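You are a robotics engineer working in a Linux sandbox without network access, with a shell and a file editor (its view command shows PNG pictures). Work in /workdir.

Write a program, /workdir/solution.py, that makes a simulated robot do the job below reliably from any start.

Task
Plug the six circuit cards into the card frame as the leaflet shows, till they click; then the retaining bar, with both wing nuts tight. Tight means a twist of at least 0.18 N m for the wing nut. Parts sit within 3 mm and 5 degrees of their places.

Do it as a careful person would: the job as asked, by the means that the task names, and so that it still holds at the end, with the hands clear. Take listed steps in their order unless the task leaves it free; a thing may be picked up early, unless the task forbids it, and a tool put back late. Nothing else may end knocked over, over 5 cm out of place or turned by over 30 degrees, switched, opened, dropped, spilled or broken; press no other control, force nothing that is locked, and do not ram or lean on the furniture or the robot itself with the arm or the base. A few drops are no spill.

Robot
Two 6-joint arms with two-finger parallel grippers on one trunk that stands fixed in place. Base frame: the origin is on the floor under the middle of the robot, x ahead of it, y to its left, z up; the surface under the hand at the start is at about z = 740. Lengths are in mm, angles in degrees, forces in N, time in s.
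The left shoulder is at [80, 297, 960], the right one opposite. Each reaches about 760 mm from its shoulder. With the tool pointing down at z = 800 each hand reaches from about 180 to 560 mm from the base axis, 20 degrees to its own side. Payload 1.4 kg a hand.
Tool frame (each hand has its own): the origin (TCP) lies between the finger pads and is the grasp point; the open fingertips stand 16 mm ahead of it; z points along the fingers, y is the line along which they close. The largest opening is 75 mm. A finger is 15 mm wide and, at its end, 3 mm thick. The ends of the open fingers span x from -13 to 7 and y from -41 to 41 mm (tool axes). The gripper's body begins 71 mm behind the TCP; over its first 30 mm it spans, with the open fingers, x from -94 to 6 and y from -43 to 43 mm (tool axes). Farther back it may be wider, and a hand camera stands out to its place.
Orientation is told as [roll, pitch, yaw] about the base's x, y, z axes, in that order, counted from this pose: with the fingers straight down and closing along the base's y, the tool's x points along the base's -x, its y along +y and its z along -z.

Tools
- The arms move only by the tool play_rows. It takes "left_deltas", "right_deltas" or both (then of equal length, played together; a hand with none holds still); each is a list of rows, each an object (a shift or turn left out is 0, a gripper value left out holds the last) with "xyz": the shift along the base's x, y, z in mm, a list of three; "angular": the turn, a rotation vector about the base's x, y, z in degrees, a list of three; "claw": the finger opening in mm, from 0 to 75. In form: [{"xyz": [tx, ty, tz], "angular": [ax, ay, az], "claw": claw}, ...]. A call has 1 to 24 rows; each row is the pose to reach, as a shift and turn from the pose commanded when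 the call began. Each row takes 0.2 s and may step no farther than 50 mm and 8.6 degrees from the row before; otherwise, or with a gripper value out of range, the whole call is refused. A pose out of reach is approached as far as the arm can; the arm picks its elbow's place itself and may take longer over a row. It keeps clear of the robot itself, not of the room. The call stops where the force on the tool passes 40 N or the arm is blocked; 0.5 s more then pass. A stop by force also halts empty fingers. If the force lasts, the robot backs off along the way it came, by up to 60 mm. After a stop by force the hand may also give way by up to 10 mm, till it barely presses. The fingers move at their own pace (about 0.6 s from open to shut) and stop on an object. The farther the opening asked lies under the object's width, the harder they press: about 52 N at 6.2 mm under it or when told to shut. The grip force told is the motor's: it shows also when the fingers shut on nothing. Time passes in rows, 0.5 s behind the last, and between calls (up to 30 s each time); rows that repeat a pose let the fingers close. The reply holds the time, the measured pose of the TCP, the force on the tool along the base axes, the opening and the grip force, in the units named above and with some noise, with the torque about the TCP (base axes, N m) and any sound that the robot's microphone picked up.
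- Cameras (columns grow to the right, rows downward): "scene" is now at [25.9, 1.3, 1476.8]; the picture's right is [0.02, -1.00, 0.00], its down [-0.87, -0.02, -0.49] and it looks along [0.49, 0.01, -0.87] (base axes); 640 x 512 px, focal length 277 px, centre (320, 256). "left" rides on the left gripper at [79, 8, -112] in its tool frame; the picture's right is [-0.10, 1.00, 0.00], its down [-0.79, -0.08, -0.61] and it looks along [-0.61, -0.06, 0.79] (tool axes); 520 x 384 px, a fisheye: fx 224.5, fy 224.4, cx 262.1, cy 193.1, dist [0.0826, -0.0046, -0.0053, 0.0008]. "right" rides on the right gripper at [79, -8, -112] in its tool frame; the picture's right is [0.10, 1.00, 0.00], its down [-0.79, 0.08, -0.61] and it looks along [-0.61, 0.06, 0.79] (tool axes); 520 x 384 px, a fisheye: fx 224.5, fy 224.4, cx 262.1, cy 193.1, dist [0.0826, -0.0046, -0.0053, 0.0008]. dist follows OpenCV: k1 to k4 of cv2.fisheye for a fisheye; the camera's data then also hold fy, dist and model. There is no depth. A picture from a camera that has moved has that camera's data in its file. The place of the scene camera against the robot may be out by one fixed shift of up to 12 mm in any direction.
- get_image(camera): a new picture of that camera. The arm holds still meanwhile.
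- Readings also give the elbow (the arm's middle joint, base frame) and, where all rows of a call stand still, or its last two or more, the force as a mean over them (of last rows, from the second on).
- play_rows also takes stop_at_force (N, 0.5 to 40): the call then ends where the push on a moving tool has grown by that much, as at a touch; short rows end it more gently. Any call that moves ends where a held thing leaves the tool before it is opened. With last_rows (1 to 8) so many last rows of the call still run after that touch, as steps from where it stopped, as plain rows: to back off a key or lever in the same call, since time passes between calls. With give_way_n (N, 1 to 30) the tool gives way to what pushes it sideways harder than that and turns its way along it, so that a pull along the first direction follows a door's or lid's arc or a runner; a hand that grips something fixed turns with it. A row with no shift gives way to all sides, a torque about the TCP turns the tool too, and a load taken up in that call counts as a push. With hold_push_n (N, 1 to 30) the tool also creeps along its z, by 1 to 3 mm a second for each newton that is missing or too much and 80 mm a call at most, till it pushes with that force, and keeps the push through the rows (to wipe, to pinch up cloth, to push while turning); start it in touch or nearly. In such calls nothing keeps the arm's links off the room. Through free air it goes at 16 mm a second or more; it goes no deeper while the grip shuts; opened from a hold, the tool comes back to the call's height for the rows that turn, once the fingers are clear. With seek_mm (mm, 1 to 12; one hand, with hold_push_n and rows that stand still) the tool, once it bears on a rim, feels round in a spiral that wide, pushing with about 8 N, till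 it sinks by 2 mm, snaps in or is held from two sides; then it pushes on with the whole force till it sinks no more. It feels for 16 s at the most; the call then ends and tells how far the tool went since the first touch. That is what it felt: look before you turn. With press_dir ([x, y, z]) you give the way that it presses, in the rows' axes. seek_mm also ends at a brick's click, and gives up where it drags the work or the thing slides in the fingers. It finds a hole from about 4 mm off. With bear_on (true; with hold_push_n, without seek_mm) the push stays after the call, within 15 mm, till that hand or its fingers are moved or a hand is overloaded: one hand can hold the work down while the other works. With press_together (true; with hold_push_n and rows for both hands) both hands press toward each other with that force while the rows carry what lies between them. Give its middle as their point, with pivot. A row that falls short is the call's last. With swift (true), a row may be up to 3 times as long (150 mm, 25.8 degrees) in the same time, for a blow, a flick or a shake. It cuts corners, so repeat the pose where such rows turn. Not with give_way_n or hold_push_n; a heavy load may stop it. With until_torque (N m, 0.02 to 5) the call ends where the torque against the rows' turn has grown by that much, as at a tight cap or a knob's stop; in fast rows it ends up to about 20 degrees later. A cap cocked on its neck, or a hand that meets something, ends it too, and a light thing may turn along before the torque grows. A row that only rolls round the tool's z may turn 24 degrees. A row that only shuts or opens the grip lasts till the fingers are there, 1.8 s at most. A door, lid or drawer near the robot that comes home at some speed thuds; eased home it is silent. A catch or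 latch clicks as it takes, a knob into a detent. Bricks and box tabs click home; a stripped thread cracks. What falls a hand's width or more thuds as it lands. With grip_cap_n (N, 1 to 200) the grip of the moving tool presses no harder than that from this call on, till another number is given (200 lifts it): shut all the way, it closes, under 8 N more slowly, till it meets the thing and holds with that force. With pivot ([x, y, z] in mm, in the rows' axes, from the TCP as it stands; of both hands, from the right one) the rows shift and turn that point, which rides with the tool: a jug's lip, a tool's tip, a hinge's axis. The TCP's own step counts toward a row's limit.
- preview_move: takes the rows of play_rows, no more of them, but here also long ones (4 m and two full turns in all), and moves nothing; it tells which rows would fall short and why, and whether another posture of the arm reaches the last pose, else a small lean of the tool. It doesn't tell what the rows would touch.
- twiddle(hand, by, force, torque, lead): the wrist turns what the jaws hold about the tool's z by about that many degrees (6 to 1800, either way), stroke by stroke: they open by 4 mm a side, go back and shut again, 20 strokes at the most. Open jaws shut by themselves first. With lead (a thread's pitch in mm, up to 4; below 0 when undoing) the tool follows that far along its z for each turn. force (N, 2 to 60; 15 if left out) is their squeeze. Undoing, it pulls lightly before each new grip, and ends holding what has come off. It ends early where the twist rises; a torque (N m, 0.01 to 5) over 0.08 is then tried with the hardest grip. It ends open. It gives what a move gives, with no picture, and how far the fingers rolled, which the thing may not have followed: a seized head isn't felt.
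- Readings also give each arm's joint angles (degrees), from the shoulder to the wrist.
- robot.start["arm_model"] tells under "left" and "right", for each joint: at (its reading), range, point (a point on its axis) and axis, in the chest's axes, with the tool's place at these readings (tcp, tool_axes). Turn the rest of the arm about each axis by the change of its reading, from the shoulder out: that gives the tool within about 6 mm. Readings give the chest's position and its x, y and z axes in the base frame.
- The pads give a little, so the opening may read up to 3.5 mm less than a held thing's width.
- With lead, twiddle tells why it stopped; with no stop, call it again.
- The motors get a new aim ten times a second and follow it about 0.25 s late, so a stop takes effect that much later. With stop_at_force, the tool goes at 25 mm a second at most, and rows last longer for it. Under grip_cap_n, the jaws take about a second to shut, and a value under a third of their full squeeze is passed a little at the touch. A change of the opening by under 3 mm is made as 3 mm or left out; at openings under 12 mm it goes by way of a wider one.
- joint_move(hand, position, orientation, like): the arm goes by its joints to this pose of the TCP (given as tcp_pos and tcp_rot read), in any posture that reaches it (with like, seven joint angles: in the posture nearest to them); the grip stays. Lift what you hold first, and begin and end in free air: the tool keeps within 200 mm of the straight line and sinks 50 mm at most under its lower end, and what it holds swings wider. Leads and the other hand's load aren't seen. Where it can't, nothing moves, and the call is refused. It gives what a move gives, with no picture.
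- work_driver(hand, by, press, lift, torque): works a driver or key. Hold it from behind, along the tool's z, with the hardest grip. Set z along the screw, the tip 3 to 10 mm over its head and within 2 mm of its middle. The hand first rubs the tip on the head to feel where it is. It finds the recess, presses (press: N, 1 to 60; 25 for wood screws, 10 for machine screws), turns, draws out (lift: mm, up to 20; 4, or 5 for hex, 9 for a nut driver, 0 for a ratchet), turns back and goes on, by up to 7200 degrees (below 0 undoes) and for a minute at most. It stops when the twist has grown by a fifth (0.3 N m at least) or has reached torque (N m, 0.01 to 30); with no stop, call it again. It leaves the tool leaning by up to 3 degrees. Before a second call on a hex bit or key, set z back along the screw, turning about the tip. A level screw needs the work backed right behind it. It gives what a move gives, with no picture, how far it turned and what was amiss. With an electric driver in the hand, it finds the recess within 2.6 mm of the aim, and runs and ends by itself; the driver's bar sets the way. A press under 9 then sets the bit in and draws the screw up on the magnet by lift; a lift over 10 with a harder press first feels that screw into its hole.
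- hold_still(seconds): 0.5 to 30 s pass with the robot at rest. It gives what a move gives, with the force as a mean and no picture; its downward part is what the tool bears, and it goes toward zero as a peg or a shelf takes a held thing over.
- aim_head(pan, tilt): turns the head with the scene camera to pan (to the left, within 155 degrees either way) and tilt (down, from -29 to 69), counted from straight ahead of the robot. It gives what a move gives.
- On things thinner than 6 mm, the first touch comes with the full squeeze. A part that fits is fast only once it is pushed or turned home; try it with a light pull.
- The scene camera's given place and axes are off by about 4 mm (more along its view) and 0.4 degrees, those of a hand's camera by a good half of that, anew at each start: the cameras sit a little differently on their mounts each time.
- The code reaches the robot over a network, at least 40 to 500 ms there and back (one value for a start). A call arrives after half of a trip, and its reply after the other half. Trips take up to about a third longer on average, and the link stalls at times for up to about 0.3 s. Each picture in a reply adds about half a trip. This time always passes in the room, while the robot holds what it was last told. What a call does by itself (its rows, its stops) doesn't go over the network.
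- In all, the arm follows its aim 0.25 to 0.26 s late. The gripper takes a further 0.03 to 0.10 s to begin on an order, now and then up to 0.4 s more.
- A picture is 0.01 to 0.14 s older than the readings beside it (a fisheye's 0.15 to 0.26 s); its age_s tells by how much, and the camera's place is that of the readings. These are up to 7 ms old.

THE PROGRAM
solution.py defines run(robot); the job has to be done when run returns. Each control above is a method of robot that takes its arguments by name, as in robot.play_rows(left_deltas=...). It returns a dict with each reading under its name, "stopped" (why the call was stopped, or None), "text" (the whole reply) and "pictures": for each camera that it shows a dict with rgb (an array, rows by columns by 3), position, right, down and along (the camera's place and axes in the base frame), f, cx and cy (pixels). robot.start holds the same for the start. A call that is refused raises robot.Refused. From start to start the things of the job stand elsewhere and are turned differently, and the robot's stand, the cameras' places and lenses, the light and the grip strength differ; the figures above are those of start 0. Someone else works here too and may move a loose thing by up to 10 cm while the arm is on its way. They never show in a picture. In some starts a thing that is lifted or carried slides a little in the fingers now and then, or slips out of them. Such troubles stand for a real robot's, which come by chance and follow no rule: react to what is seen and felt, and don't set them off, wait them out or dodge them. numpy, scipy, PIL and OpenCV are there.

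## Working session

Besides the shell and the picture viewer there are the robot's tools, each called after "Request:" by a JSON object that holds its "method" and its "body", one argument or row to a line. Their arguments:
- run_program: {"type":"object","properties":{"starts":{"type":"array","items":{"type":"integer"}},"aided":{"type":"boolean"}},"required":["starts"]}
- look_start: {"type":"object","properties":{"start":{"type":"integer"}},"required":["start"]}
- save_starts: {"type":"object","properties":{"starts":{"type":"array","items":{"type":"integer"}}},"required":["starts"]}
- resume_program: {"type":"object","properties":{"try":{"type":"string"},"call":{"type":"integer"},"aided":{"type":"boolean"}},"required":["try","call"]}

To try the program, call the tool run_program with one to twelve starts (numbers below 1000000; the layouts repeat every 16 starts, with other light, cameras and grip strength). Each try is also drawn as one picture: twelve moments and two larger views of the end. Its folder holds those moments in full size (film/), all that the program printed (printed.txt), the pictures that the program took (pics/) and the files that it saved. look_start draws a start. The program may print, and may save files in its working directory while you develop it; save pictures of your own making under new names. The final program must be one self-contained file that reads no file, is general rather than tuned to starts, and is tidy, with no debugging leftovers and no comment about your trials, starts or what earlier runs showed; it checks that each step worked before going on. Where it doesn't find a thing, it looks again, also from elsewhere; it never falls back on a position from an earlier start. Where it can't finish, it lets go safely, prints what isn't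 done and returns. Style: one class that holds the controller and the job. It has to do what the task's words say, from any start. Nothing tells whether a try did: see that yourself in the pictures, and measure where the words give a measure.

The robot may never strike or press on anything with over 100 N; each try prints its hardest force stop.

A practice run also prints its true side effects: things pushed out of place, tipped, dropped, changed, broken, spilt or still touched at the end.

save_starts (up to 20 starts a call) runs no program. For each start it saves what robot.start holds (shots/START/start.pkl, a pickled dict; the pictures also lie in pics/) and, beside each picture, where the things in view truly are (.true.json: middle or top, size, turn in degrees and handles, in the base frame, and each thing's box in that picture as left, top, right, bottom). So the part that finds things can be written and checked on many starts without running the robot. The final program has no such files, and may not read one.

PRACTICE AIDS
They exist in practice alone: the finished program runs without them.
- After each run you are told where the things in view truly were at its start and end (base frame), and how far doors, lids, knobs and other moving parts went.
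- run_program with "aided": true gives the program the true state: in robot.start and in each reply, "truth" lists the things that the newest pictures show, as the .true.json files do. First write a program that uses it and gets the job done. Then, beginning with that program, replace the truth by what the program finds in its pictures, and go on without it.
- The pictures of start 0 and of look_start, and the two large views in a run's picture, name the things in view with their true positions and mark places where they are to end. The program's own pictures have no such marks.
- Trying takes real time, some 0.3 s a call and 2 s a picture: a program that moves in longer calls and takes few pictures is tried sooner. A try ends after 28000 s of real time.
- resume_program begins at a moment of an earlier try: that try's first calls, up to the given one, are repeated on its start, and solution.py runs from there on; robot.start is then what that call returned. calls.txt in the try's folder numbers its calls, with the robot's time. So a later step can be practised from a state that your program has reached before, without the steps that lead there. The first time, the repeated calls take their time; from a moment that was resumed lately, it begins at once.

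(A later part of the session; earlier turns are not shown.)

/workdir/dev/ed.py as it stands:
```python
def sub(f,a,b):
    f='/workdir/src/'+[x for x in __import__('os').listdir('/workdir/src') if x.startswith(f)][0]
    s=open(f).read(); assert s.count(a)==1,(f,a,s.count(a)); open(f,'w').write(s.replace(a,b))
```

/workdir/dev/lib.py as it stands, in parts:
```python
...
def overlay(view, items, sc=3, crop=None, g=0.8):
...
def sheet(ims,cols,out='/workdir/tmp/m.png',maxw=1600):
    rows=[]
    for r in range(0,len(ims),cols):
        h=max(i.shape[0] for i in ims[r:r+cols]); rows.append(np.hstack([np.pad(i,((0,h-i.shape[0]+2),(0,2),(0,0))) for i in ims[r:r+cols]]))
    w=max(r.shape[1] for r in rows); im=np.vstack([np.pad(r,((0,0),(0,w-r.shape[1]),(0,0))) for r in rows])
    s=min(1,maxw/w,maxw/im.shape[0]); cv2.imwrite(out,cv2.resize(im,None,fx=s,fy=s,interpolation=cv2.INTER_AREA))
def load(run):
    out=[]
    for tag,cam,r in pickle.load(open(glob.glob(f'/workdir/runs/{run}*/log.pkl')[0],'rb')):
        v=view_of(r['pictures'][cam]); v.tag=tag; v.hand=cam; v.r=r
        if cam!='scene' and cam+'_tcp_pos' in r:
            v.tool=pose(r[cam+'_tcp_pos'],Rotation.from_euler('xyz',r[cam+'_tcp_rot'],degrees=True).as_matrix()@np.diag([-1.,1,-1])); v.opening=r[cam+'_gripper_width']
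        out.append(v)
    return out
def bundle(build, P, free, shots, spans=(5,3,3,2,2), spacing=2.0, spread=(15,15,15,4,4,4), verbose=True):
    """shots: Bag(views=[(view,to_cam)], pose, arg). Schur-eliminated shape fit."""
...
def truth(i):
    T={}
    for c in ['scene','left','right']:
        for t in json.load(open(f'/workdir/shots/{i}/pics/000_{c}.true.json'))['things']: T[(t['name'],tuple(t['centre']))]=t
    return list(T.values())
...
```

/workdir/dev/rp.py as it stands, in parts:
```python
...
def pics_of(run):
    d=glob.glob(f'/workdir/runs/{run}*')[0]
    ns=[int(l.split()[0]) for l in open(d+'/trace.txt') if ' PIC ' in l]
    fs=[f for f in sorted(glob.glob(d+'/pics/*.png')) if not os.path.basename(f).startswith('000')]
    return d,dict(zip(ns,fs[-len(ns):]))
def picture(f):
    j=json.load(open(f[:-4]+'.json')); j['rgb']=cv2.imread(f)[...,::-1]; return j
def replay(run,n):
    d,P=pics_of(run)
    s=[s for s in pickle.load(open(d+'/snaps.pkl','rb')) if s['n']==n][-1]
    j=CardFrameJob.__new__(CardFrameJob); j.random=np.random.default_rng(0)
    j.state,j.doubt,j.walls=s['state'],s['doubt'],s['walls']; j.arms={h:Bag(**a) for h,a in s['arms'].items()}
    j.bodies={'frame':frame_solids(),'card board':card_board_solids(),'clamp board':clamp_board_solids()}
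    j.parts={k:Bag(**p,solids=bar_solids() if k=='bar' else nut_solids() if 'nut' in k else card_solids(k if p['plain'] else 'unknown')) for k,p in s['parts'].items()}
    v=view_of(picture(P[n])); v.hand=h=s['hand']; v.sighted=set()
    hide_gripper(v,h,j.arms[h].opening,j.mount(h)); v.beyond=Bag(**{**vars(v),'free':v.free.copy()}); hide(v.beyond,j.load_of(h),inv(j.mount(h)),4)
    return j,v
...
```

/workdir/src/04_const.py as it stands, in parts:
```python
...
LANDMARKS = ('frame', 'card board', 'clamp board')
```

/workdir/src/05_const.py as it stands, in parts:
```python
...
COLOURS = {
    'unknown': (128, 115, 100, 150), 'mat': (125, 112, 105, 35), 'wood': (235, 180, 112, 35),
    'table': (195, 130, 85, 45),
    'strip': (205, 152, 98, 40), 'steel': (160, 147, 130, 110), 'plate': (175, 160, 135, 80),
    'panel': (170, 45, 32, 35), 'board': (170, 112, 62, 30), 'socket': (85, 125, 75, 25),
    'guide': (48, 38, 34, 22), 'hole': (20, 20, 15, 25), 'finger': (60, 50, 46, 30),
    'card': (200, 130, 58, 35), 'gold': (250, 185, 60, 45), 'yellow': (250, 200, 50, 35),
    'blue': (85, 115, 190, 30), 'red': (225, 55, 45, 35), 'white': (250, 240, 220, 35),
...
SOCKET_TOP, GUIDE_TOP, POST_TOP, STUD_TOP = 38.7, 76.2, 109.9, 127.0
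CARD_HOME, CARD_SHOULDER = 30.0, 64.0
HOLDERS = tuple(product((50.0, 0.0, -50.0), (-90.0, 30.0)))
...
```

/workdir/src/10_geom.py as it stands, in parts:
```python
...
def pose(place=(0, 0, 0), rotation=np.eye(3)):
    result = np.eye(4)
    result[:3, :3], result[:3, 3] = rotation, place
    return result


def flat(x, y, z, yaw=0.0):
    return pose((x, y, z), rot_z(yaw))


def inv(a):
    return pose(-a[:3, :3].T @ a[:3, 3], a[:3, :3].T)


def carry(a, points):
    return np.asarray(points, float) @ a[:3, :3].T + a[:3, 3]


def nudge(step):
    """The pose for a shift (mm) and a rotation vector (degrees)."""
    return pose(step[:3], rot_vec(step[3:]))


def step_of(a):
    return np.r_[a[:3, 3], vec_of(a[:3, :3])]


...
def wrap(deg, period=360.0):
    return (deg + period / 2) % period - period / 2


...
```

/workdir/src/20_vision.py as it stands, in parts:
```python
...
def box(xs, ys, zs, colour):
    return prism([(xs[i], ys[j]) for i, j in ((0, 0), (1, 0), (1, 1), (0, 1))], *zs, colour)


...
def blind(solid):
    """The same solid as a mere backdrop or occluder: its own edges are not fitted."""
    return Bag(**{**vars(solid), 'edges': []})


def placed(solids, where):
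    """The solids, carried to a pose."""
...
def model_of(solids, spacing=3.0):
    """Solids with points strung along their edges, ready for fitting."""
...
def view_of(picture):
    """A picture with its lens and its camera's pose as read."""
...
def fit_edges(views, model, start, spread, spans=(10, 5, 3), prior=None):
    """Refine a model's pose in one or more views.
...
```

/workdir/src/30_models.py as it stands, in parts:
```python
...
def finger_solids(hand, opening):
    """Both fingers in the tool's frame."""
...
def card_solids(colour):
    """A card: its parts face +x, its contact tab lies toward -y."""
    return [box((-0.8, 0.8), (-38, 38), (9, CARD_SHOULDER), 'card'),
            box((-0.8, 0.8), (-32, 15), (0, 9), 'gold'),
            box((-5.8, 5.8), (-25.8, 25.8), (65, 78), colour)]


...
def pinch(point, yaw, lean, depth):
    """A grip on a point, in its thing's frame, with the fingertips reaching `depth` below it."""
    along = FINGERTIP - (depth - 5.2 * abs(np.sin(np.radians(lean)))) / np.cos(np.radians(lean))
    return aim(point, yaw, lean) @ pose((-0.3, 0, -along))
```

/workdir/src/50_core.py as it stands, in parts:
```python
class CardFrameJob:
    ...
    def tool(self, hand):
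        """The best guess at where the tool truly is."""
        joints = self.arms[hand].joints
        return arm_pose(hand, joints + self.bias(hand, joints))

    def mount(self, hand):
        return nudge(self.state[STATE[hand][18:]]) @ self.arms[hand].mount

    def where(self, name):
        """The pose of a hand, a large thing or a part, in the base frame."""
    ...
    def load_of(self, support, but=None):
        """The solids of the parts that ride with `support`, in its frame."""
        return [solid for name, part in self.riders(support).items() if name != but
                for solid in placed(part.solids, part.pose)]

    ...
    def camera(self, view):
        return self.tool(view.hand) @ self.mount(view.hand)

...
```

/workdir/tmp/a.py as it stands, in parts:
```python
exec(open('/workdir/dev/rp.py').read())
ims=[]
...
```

Request:
{"method": "run_program", "body": {
  "starts": [0]
}}

```text
start 0: the program ran to its end; ended at 82 s after 54 calls; force stops 0; side effects: cf yellow is still touched; picture: runs/014_start0/film.png
truly, at the start (base frame, mm): card frame middle [412.0, 32.0, 804.0], turned -55.0 degrees; retaining bar middle [398.0, -212.0, 765.0], turned -4.0 degrees; yellow circuit card middle [421.0, 290.0, 789.0], turned -88.0 degrees; blue circuit card middle [303.0, 237.0, 789.0], turned -88.0 degrees; red circuit card middle [423.0, 246.0, 789.0], turned 92.0 degrees; white circuit card middle [300.0, 337.0, 789.0], turned -88.0 degrees; green circuit card middle [420.0, 340.0, 789.0], turned -88.0 degrees; black circuit card middle [301.0, 287.0, 789.0], turned -88.0 degrees; wing nut middle [309.0, -161.0, 756.0], turned 174.0 degrees; wing nut middle [502.0, -302.0, 756.0], turned -125.0 degrees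; slotted board middle [391.0, 292.0, 753.0], turned -88.0 degrees; clamp board middle [395.0, -247.0, 751.0], turned -94.0 degrees
truly, at the end (base frame, mm): card frame middle [412.0, 32.0, 804.0], turned -55.0 degrees; retaining bar middle [398.0, -212.0, 765.0], turned -4.0 degrees; yellow circuit card middle [290.0, 93.0, 923.0], turned 58.0 degrees; blue circuit card middle [303.0, 237.0, 789.0], turned -88.0 degrees; red circuit card middle [423.0, 246.0, 789.0], turned 92.0 degrees; white circuit card middle [300.0, 337.0, 789.0], turned -88.0 degrees; green circuit card middle [420.0, 340.0, 789.0], turned -88.0 degrees; black circuit card middle [301.0, 287.0, 789.0], turned -88.0 degrees; wing nut middle [309.0, -161.0, 756.0], turned 174.0 degrees; slotted board middle [391.0, 292.0, 753.0], turned -88.0 degrees; clamp board middle [395.0, -247.0, 751.0], turned -94.0 degrees; control unit leaflet middle [719.0, 25.0, 873.0], turned -88.0 degrees
```

```bash
cd /workdir && grep -E "TEXT|refit|in hand|Error|cut" runs/014_start0/trace.txt | cut -c1-200; rm tmp/m.png; python3 dev/mont.py 014 $(ls runs/014_start0/pics/*right.png | grep -v 000 | sed 's/.*pics.//;s/_.*//') -s 2 -c 3 --crop 130 60 390 300
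```

```text
14 30s refit yellow q0.79 n185 [ 0.59 0.02 0.01 0.02 -0.64 0.13]
18 36s refit yellow q0.70 n228 [-3.32 0.03 -2.37 0.51 2.91 0.25]
18 36s in hand [ 3.89 0.06 2.29 -0.31 -2.97 -0.62]
27 55s TEXT right hand out of reach, approached as far as the arm can: row 2 (row 2: the arm would meet the other arm; short by 6.0 mm and 0.0 degrees)
27 55s cut
34 61s TEXT left hand out of reach, approached as far as the arm can: row 3 (row 3: the arm would meet the other arm; short by 0.0 mm and 3.0 degrees)
34 61s cut
35 62s TEXT left hand out of reach, approached as far as the arm can: row 1 (row 1: the arm would meet the other arm; short by 4.0 mm and 5.0 degrees)
35 62s cut
38 63s TEXT left hand out of reach, approached as far as the arm can: row 1 (row 1: the arm would meet the other arm; short by 5.0 mm and 7.0 degrees)
38 63s cut
39 64s TEXT left hand out of reach, approached as far as the arm can: row 1 (row 1: the arm would meet the other arm; short by 5.0 mm and 7.0 degrees)
39 64s cut
```

View /workdir/tmp/m.png

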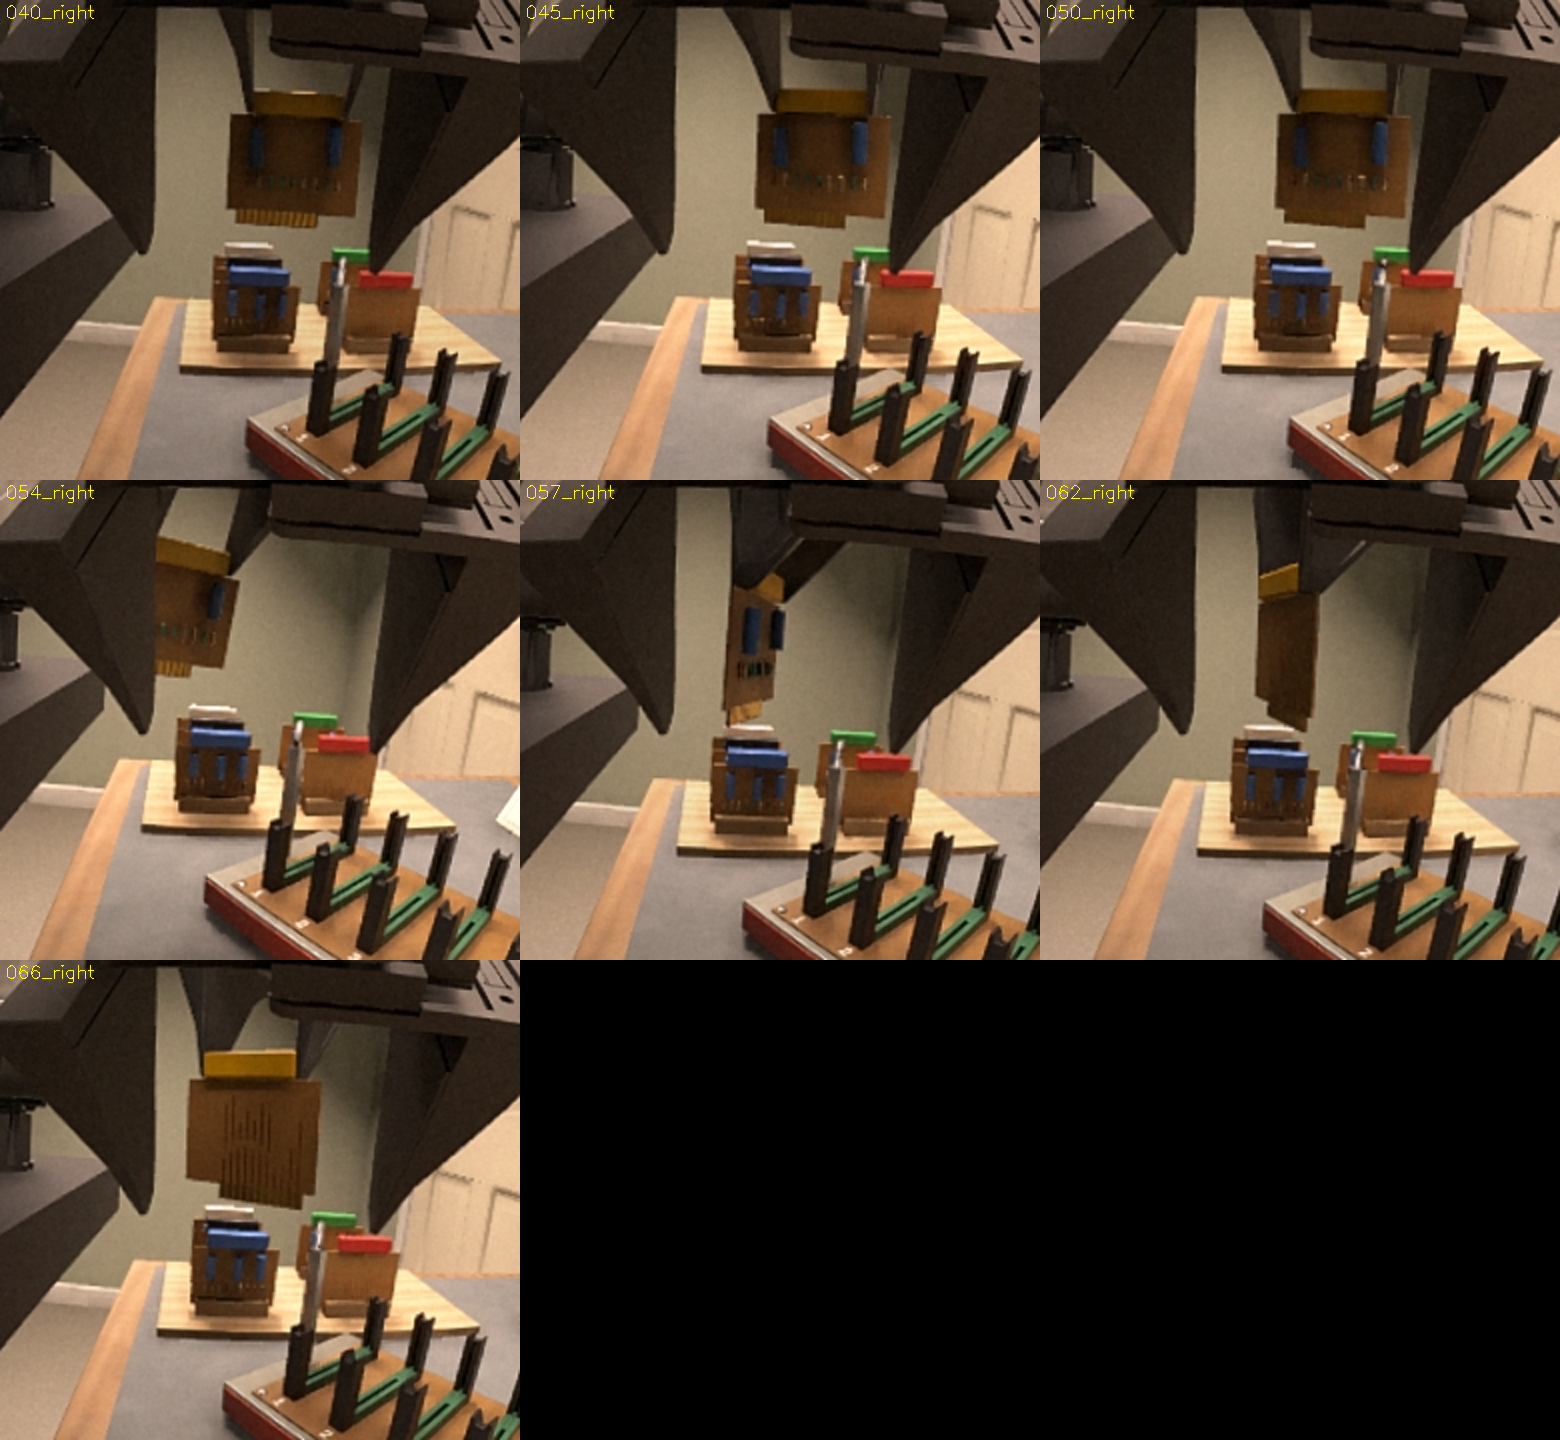

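```bash
cd /workdir && cat > dev/c3.py <<'EOF'
exec(open('/workdir/dev/rp.py').read())
d,PP=pics_of('014_start0')
S=pickle.load(open(d+'/snaps.pkl','rb'))
COLOURS['card']=(150,95,45,35);COLOURS['yellow']=(220,160,30,50)
P=dict(w=38,th=.8,b0=7.5,b1=64,h0=-5.8,h1=5.8,hw=25.8,hz0=65,hz1=78,t0=-32,t1=15,z0=0)
def card(P,*a):
    P=Bag(**P)
    return [box((-P.th,P.th),(-P.w,P.w),(P.b0,P.b1),'card'),box((-P.th,P.th),(P.t0,P.t1),(P.z0,P.b0),'card'),box((P.h0,P.h1),(-P.hw,P.hw),(P.hz0,P.hz1),'yellow')]
M=model_of(card(P),1.5); shots=[]
for s in S:
    if s['n']<19: continue
    j,v=replay('014_start0',s['n'])
    g=inv(j.camera(v))@j.where('yellow')@nudge([3.3,0,2.4,0,-2.9,0])
    if v.hand=='left':
        v.free[:]=1; f=fit_edges([(v,np.eye(4))],M,g,[2]*6,(3,3))
    else:
        f=max((fit_edges([(v,np.eye(4))],M,pose((a,b,0))@g,[6]*3+[3]*3,(8,4,3)) for a in (-10,0,10) for b in (-10,0,10)),key=lambda f:f.quality)
    print(s['n'],v.hand,f.quality,step_of(inv(g)@f.pose))
    shots.append(Bag(views=[(v,np.eye(4))],pose=f.pose))
P=bundle(card,P,[k for k in P if k not in('w','th','hz1')],shots,spans=(3,3,3,2,2,2),spacing=1.5)
sheet([overlay(s.views[0][0],[(model_of(card(P),2),s.pose)],5,g=.6) for s in shots],4)
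EOF
python3 dev/c3.py
```

```text
20 left 0.7306844045367484 [-0.11 -0.28 -0.53 -0.45 -0.62 -0.25]
32 right 0.7556097298899658 [-2.03  1.02  0.74 -0.19  0.51  1.64]
33 left 0.704753818938094 [-0.12 -0.07 -0.59 -0.22 -0.58 -0.09]
37 right 0.7204713334875812 [-0.39  0.83  0.71 -0.78  1.53  3.27]
41 right 0.7399645007469003 [-2.95  0.54  0.53 -1.18  1.22  5.16]
44 right 0.8176715867799452 [-1.   -1.28  1.05 -0.18 -0.54  2.02]
47 right 0.6826711921089961 [-1.18 -0.28  0.74  0.25 -0.27 -0.29]
48 left 0.7524444324610972 [-0.39 -0.35 -0.5  -0.58 -0.52 -0.41]
51 right 0.6921831913492579 [-4.72 -7.92  2.58 -0.1   0.11 -1.34]
54 right 0.7695154494934009 [-3.   -1.66  1.41 -0.69 -1.32 -2.07]
3 q 0.789 rms 0.508 step 2.01
3 q 0.791 rms 0.430 step 0.39
3 q 0.792 rms 0.418 step 0.18
2 q 0.767 rms 0.367 step 0.12
2 q 0.773 rms 0.355 step 0.22
2 q 0.765 rms 0.372 step 0.20
{'w': 38.0, 'th': 0.8, 'b0': 9.28, 'b1': 66.67, 'h0': -4.95, 'h1': 7.09, 'hw': 25.66, 'hz0': 66.62, 'hz1': 78.0, 't0': -31.59, 't1': 15.98, 'z0': 1.33}
```

View /workdir/tmp/m.png

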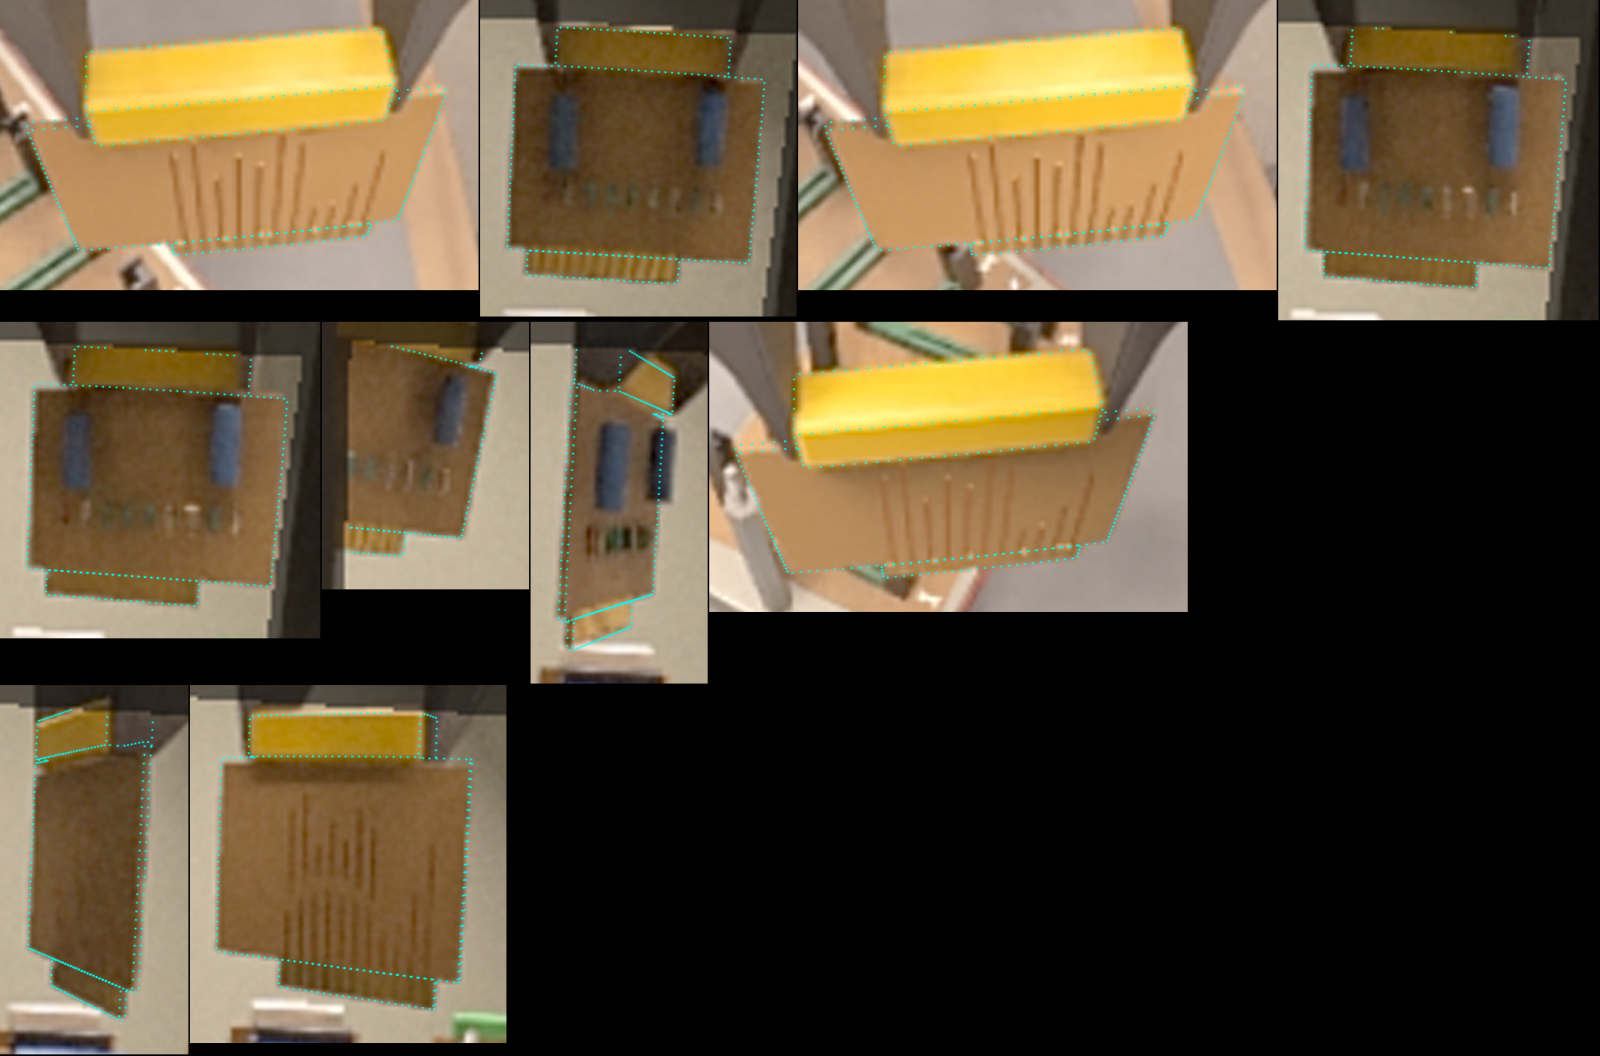

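```bash
cd /workdir && python3 - <<'EOF'
exec(open('dev/ed.py').read())
sub('30',"""    return [box((-0.8, 0.8), (-38, 38), (9, CARD_SHOULDER), 'card'),
            box((-0.8, 0.8), (-32, 15), (0, 9), 'gold'),
            box((-5.8, 5.8), (-25.8, 25.8), (65, 78), colour)]""","""    return [box((-0.8, 0.8), (-38, 38), (CARD_TAB, CARD_SHOULDER), 'card'),
            box((-0.8, 0.8), (-31.7, 15.9), (0, CARD_TAB), 'card'),
            box((-5.8, 5.9), (-25.8, 25.8), (CARD_SHOULDER, 77.8), colour)]""")
sub('05',"CARD_HOME, CARD_SHOULDER = 30.0, 64.0","CARD_HOME, CARD_TAB, CARD_SHOULDER = 30.7, 8.0, 65.8")
sub('05',"'card': (200, 130, 58, 35), 'gold': (250, 185, 60, 45), 'yellow'","'card': (225, 148, 70, 35), 'yellow'")
EOF
cat > tmp/a.py <<'EOF'
exec(open('/workdir/dev/rp.py').read())
def held(j,v,c,start,spread):
    h=v.hand; part=j.parts[c]
    w=view_of(picture(v.file))
    around=finger_solids(h,j.arms[h].opening+1)
    for n in LANDMARKS[:2]: around+=placed(j.bodies[n]+j.load_of(n),inv(j.tool(h))@j.where(n))
    model=model_of(part.solids+[blind(s) for s in placed(around,inv(start))],2)
    out=[]
    for p in (-6,-3,0,3,6):
        s=start@pose((0,0,72))@nudge([0,0,0,0,p,0])@pose((0,0,-72))
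        out.append(fit_edges([(w,inv(j.mount(h)))],model,s,spread,(3,3),prior=start))
    return out
for run in ('011_start0','011_start5','014_start0'):
  d,PP=pics_of(run)
  for s in pickle.load(open(d+'/snaps.pkl','rb')):
    cs=[c for c,p in s['parts'].items() if p['on']==s['hand']]
    if not cs: continue
    j,v=replay(run,s['n']); v.file=PP[s['n']]; c=cs[0]
    if j.parts[c].__dict__.get('nom') is None: pass
    lean=np.degrees(np.arctan2(j.parts[c].pose[0,2],-j.parts[c].pose[2,2]))
    nom=inv(pinch((0,0,71.5),0,5*round(abs(lean)/5-.3),5.5))
    out=held(j,v,c,nom,[4,1,2,1,5,1]); b=max(out,key=lambda f:f.quality)
    print(run,s['n'],c,'%.0f'%lean,' '.join('%.2f/%.1f'%(f.quality,step_of(inv(nom)@f.pose)[0]) for f in out),step_of(inv(nom)@b.pose))
EOF
python3 tmp/a.py
```

```text
011_start0 18 yellow -0 0.82/-1.5 0.67/1.3 0.82/-1.5 0.82/-1.5 0.68/-5.6 [-1.46 -0.2  -0.34  0.04 -0.38  0.16]
011_start0 20 yellow -3 0.77/-1.6 0.77/-1.1 0.78/-1.0 0.78/-1.0 0.77/-0.9 [-1.   -0.28 -0.44 -0.09 -0.73  0.16]
011_start0 24 yellow -4 0.78/-1.4 0.78/-1.4 0.78/-1.4 0.78/-1.4 0.66/-2.1 [-1.39 -0.28 -0.35 -0.11 -0.47  0.15]
011_start0 37 yellow -3 0.74/-2.0 0.75/-2.1 0.74/-2.0 0.74/-2.0 0.73/-2.0 [-2.06  0.13 -0.22  0.24  0.23  0.38]
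011_start0 47 blue 0 0.79/3.3 0.79/3.3 0.68/-1.6 0.68/-1.8 0.52/-7.3 [ 3.34 -0.32 -0.82  0.09 -0.13  0.24]
011_start0 49 blue -3 0.72/1.6 0.72/1.3 0.72/3.3 0.73/3.3 0.57/2.3 [ 3.26 -0.11 -1.18  0.17  0.09 -0.15]
011_start0 53 blue -6 0.67/8.6 0.68/5.9 0.68/5.5 0.48/0.6 0.46/-4.2 [ 5.91 -0.21 -2.12  0.17 -1.13  0.51]
011_start0 66 blue -5 0.66/6.9 0.66/6.8 0.64/6.7 0.61/6.5 0.60/6.9 [ 6.8  -0.02 -1.18  0.24 -2.33  0.17]
011_start0 76 red -5 0.75/-1.8 0.64/-1.5 0.76/-1.9 0.76/-1.9 0.63/-6.2 [-1.9  -0.33 -1.12 -0.26  0.31 -0.6 ]
011_start0 79 red -10 0.66/4.4 0.65/4.3 0.69/1.2 0.69/1.2 0.52/2.7 [ 1.23  0.06 -1.91  0.25 -1.51  0.01]
011_start0 82 red -9 0.70/-2.0 0.65/-2.1 0.67/-2.0 0.66/-2.0 0.56/-4.2 [-1.99 -0.01 -0.87  0.1   0.28 -0.49]
011_start0 95 red -9 0.53/6.4 0.55/3.0 0.56/2.7 0.58/2.5 0.57/1.9 [ 2.52 -0.85 -0.69 -0.5  -2.96 -0.32]
011_start5 17 yellow 0 0.75/1.5 0.76/1.5 0.76/1.5 0.60/-3.8 0.61/-3.8 [ 1.46  0.09 -0.54 -0.02 -1.8  -0.02]
011_start5 20 yellow -2 0.77/1.4 0.76/1.3 0.76/1.3 0.72/1.1 0.66/-0.4 [ 1.37 -0.08 -0.41 -0.11 -1.87  0.17]
011_start5 22 yellow -2 0.73/1.2 0.74/0.8 0.74/0.8 0.73/1.2 0.65/-1.2 [ 0.76 -0.06 -0.75 -0.1  -1.21  0.2 ]
011_start5 25 yellow -2 0.77/1.1 0.77/1.1 0.76/1.1 0.76/1.0 0.69/-1.1 [ 1.07 -0.08 -0.52 -0.12 -1.57  0.06]
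011_start5 38 yellow -2 0.68/-0.4 0.68/-0.4 0.67/-0.3 0.68/-3.1 0.68/-3.1 [-0.4   0.15 -0.07  0.07 -0.53  0.18]
011_start5 47 blue 0 0.75/3.1 0.76/3.2 0.76/3.2 0.64/-2.2 0.52/-7.4 [ 3.23  0.53 -0.94  0.39 -0.78  0.02]
011_start5 49 blue -3 0.70/3.0 0.70/3.0 0.71/3.0 0.67/-0.3 0.55/0.7 [ 2.96  0.36 -1.6   0.34 -0.36  0.23]
011_start5 51 blue -3 0.71/3.4 0.70/3.4 0.70/-0.2 0.68/-0.3 0.67/-0.5 [ 3.41  0.28 -1.45  0.2  -0.89 -0.08]
011_start5 64 blue -3 0.70/-3.0 0.70/-3.1 0.70/-3.1 0.70/-3.0 0.70/-3.0 [-3.08  0.5  -1.43  0.55  4.69  0.17]
011_start5 73 red 0 0.63/0.9 0.71/0.8 0.71/0.8 0.60/-3.4 0.60/-3.3 [ 0.75  0.68 -0.69  0.44  0.09 -0.12]
011_start5 76 red -3 0.72/0.7 0.72/0.7 0.72/0.7 0.65/0.6 0.58/-1.4 [ 0.69  0.43 -0.72  0.2   0.18 -0.02]
011_start5 78 red -3 0.70/0.5 0.71/0.5 0.71/0.5 0.62/-2.7 0.61/-2.7 [ 0.48  0.4  -0.48  0.16  0.31 -0.07]
011_start5 91 red -3 0.59/-1.3 0.61/0.7 0.65/-1.7 0.65/-1.7 0.64/-1.7 [-1.72  0.39 -1.    0.22  2.32  0.22]
014_start0 18 yellow -0 0.82/-1.1 0.66/-0.4 0.82/-1.1 0.83/-1.1 0.67/-5.3 [-1.09 -0.36 -0.38 -0.11 -0.33  0.22]
014_start0 20 yellow -3 0.62/2.1 0.72/-0.7 0.77/-0.9 0.77/-0.9 0.58/-1.5 [-0.91 -0.06 -0.43  0.08 -0.45  0.23]
014_start0 33 yellow -3 0.58/2.5 0.69/-0.6 0.74/-0.9 0.74/-0.9 0.57/-2.3 [-0.89 -0.28 -0.53 -0.02 -0.43  0.37]
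014_start0 48 yellow -3 0.68/-1.0 0.76/-1.2 0.76/-1.1 0.74/-0.9 0.57/-2.4 [-1.1  -0.44 -0.36 -0.24 -0.46  0.26]
```

```bash
cd /workdir && grep -h " card " runs/011_start0/trace.txt runs/011_start5/trace.txt | grep -v sight | cut -c1-150; cat > tmp/a.py <<'EOF'
exec(open('/workdir/dev/rp.py').read())
ims=[]
for run in ('011_start0','011_start5'):
  d,PP=pics_of(run)
  for n in sorted(PP)[2:4]:
    j,v=replay(run,n); m=j.model('card board'); seen=inv(j.camera(v))@j.where('card board')
    ims.append(overlay(v,[(m,seen)],3))
sheet(ims,2)
for i in range(16):
    T=truth(i); b=[t for t in T if t['name']=='slotted board'][0]; B=flat(*b['centre'][:2],0,b['yaw'])
    print(i,[(t['name'][:3],*[int(round(x/10)*10) for x in carry(inv(B),t['centre'])[:2]],int(abs(wrap(t['yaw']-b['yaw']))>90)) for t in T if 'circuit' in t['name']])
EOF
python3 tmp/a.py
```

```text
4 8s overview card board 0.55 [383.5 286.5] -87.00
10 22s card yellow 3 [0.44 2.43 2.88 1.41 2.64 1.46] [ 0. 396. 6. 275.]
10 22s card blue 0 [2.31 0.54 3.54 0.67 2.32 0.92] [ 0. 533. 0. 45.]
10 22s card red 1 [2.69 3.64 0.42 2.79 4.92 2.49] [ 70. 513. 0. 92.]
10 22s card white 4 [1.78 1.18 3.21 0.1 2.39 0.89] [ 0. 55. 99. 539.]
10 22s card green 5 [1.81 1.83 4.34 1.63 0.99 1.79] [ 0. 98. 102. 582.]
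10 22s card black 2 [1.54 1.48 2.77 0.6 2.62 0.46] [ 0. 390. 0. 267.]
4 9s overview card board 0.54 [315.5 313.5] -87.00
10 23s card yellow 3 [1.11 1.99 2.55 0.9 2.82 0.97] [ 0. 349. 0. 352.]
10 23s card blue 0 [1.93 0.99 3.15 0.36 2.44 0.6 ] [ 0. 525. 6. 41.]
10 23s card red 1 [2.83 3.86 0.3 3. 5.12 2.71] [ 65. 591. 0. 107.]
10 23s card white 4 [1.67 1.33 2.99 0.18 2.55 0.79] [ 0. 70. 44. 554.]
10 23s card green 5 [1.32 1.69 3.72 1.11 1.63 1.32] [ 0. 84. 64. 568.]
10 23s card black 2 [1.43 1.89 2.35 0.91 3. 0.77] [ 0. 346. 0. 344.]
0 [('yel', 0, 30, 0), ('blu', 50, -90, 0), ('red', 50, 30, 1), ('whi', -50, -90, 0), ('gre', -50, 30, 0), ('bla', 0, -90, 0)]
1 [('yel', 0, 30, 0), ('blu', 50, -90, 0), ('red', 50, 30, 1), ('whi', -50, -90, 0), ('gre', -50, 30, 0), ('bla', 0, -90, 0)]
2 [('yel', 0, 30, 0), ('blu', 50, -90, 0), ('red', 50, 30, 1), ('whi', -50, -90, 0), ('gre', -50, 30, 0), ('bla', 0, -90, 0)]
3 [('yel', 0, 30, 0), ('blu', 50, -90, 0), ('red', 50, 30, 1), ('whi', -50, -90, 0), ('gre', -50, 30, 0), ('bla', 0, -90, 0)]
4 [('yel', 0, 30, 0), ('blu', 50, -90, 0), ('red', 50, 30, 1), ('whi', -50, -90, 0), ('gre', -50, 30, 0), ('bla', 0, -90, 0)]
5 [('yel', 0, 30, 0), ('blu', 50, -90, 0), ('red', 50, 30, 1), ('whi', -50, -90, 0), ('gre', -50, 30, 0), ('bla', 0, -90, 0)]
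6 [('yel', 0, 30, 0), ('blu', 50, -90, 0), ('red', 50, 30, 1), ('whi', -50, -90, 0), ('gre', -50, 30, 0), ('bla', 0, -90, 0)]
7 [('yel', 0, 30, 0), ('blu', 50, -90, 0), ('red', 50, 30, 1), ('whi', -50, -90, 0), ('gre', -50, 30, 0), ('bla', 0, -90, 0)]
8 [('yel', 0, 30, 0), ('blu', 50, -90, 0), ('red', 50, 30, 1), ('whi', -50, -90, 0), ('gre', -50, 30, 0), ('bla', 0, -90, 0)]
9 [('yel', 0, 30, 0), ('blu', 50, -90, 0), ('red', 50, 30, 1), ('whi', -50, -90, 0), ('gre', -50, 30, 0), ('bla', 0, -90, 0)]
10 [('yel', 0, 30, 0), ('blu', 50, -90, 0), ('red', 50, 30, 1), ('whi', -50, -90, 0), ('gre', -50, 30, 0), ('bla', 0, -90, 0)]Traceback (most recent call last):
  File "/workdir/tmp/a.py", line 10, in <module>
    T=truth(i); b=[t for t in T if t['name']=='slotted board'][0]; B=flat(*b['centre'][:2],0,b['yaw'])
                  ~~~~~~~~~~~~~~~~~~~~~~~~~~~~~~~~~~~~~~~~~~~~^^^
IndexError: list index out of range
```

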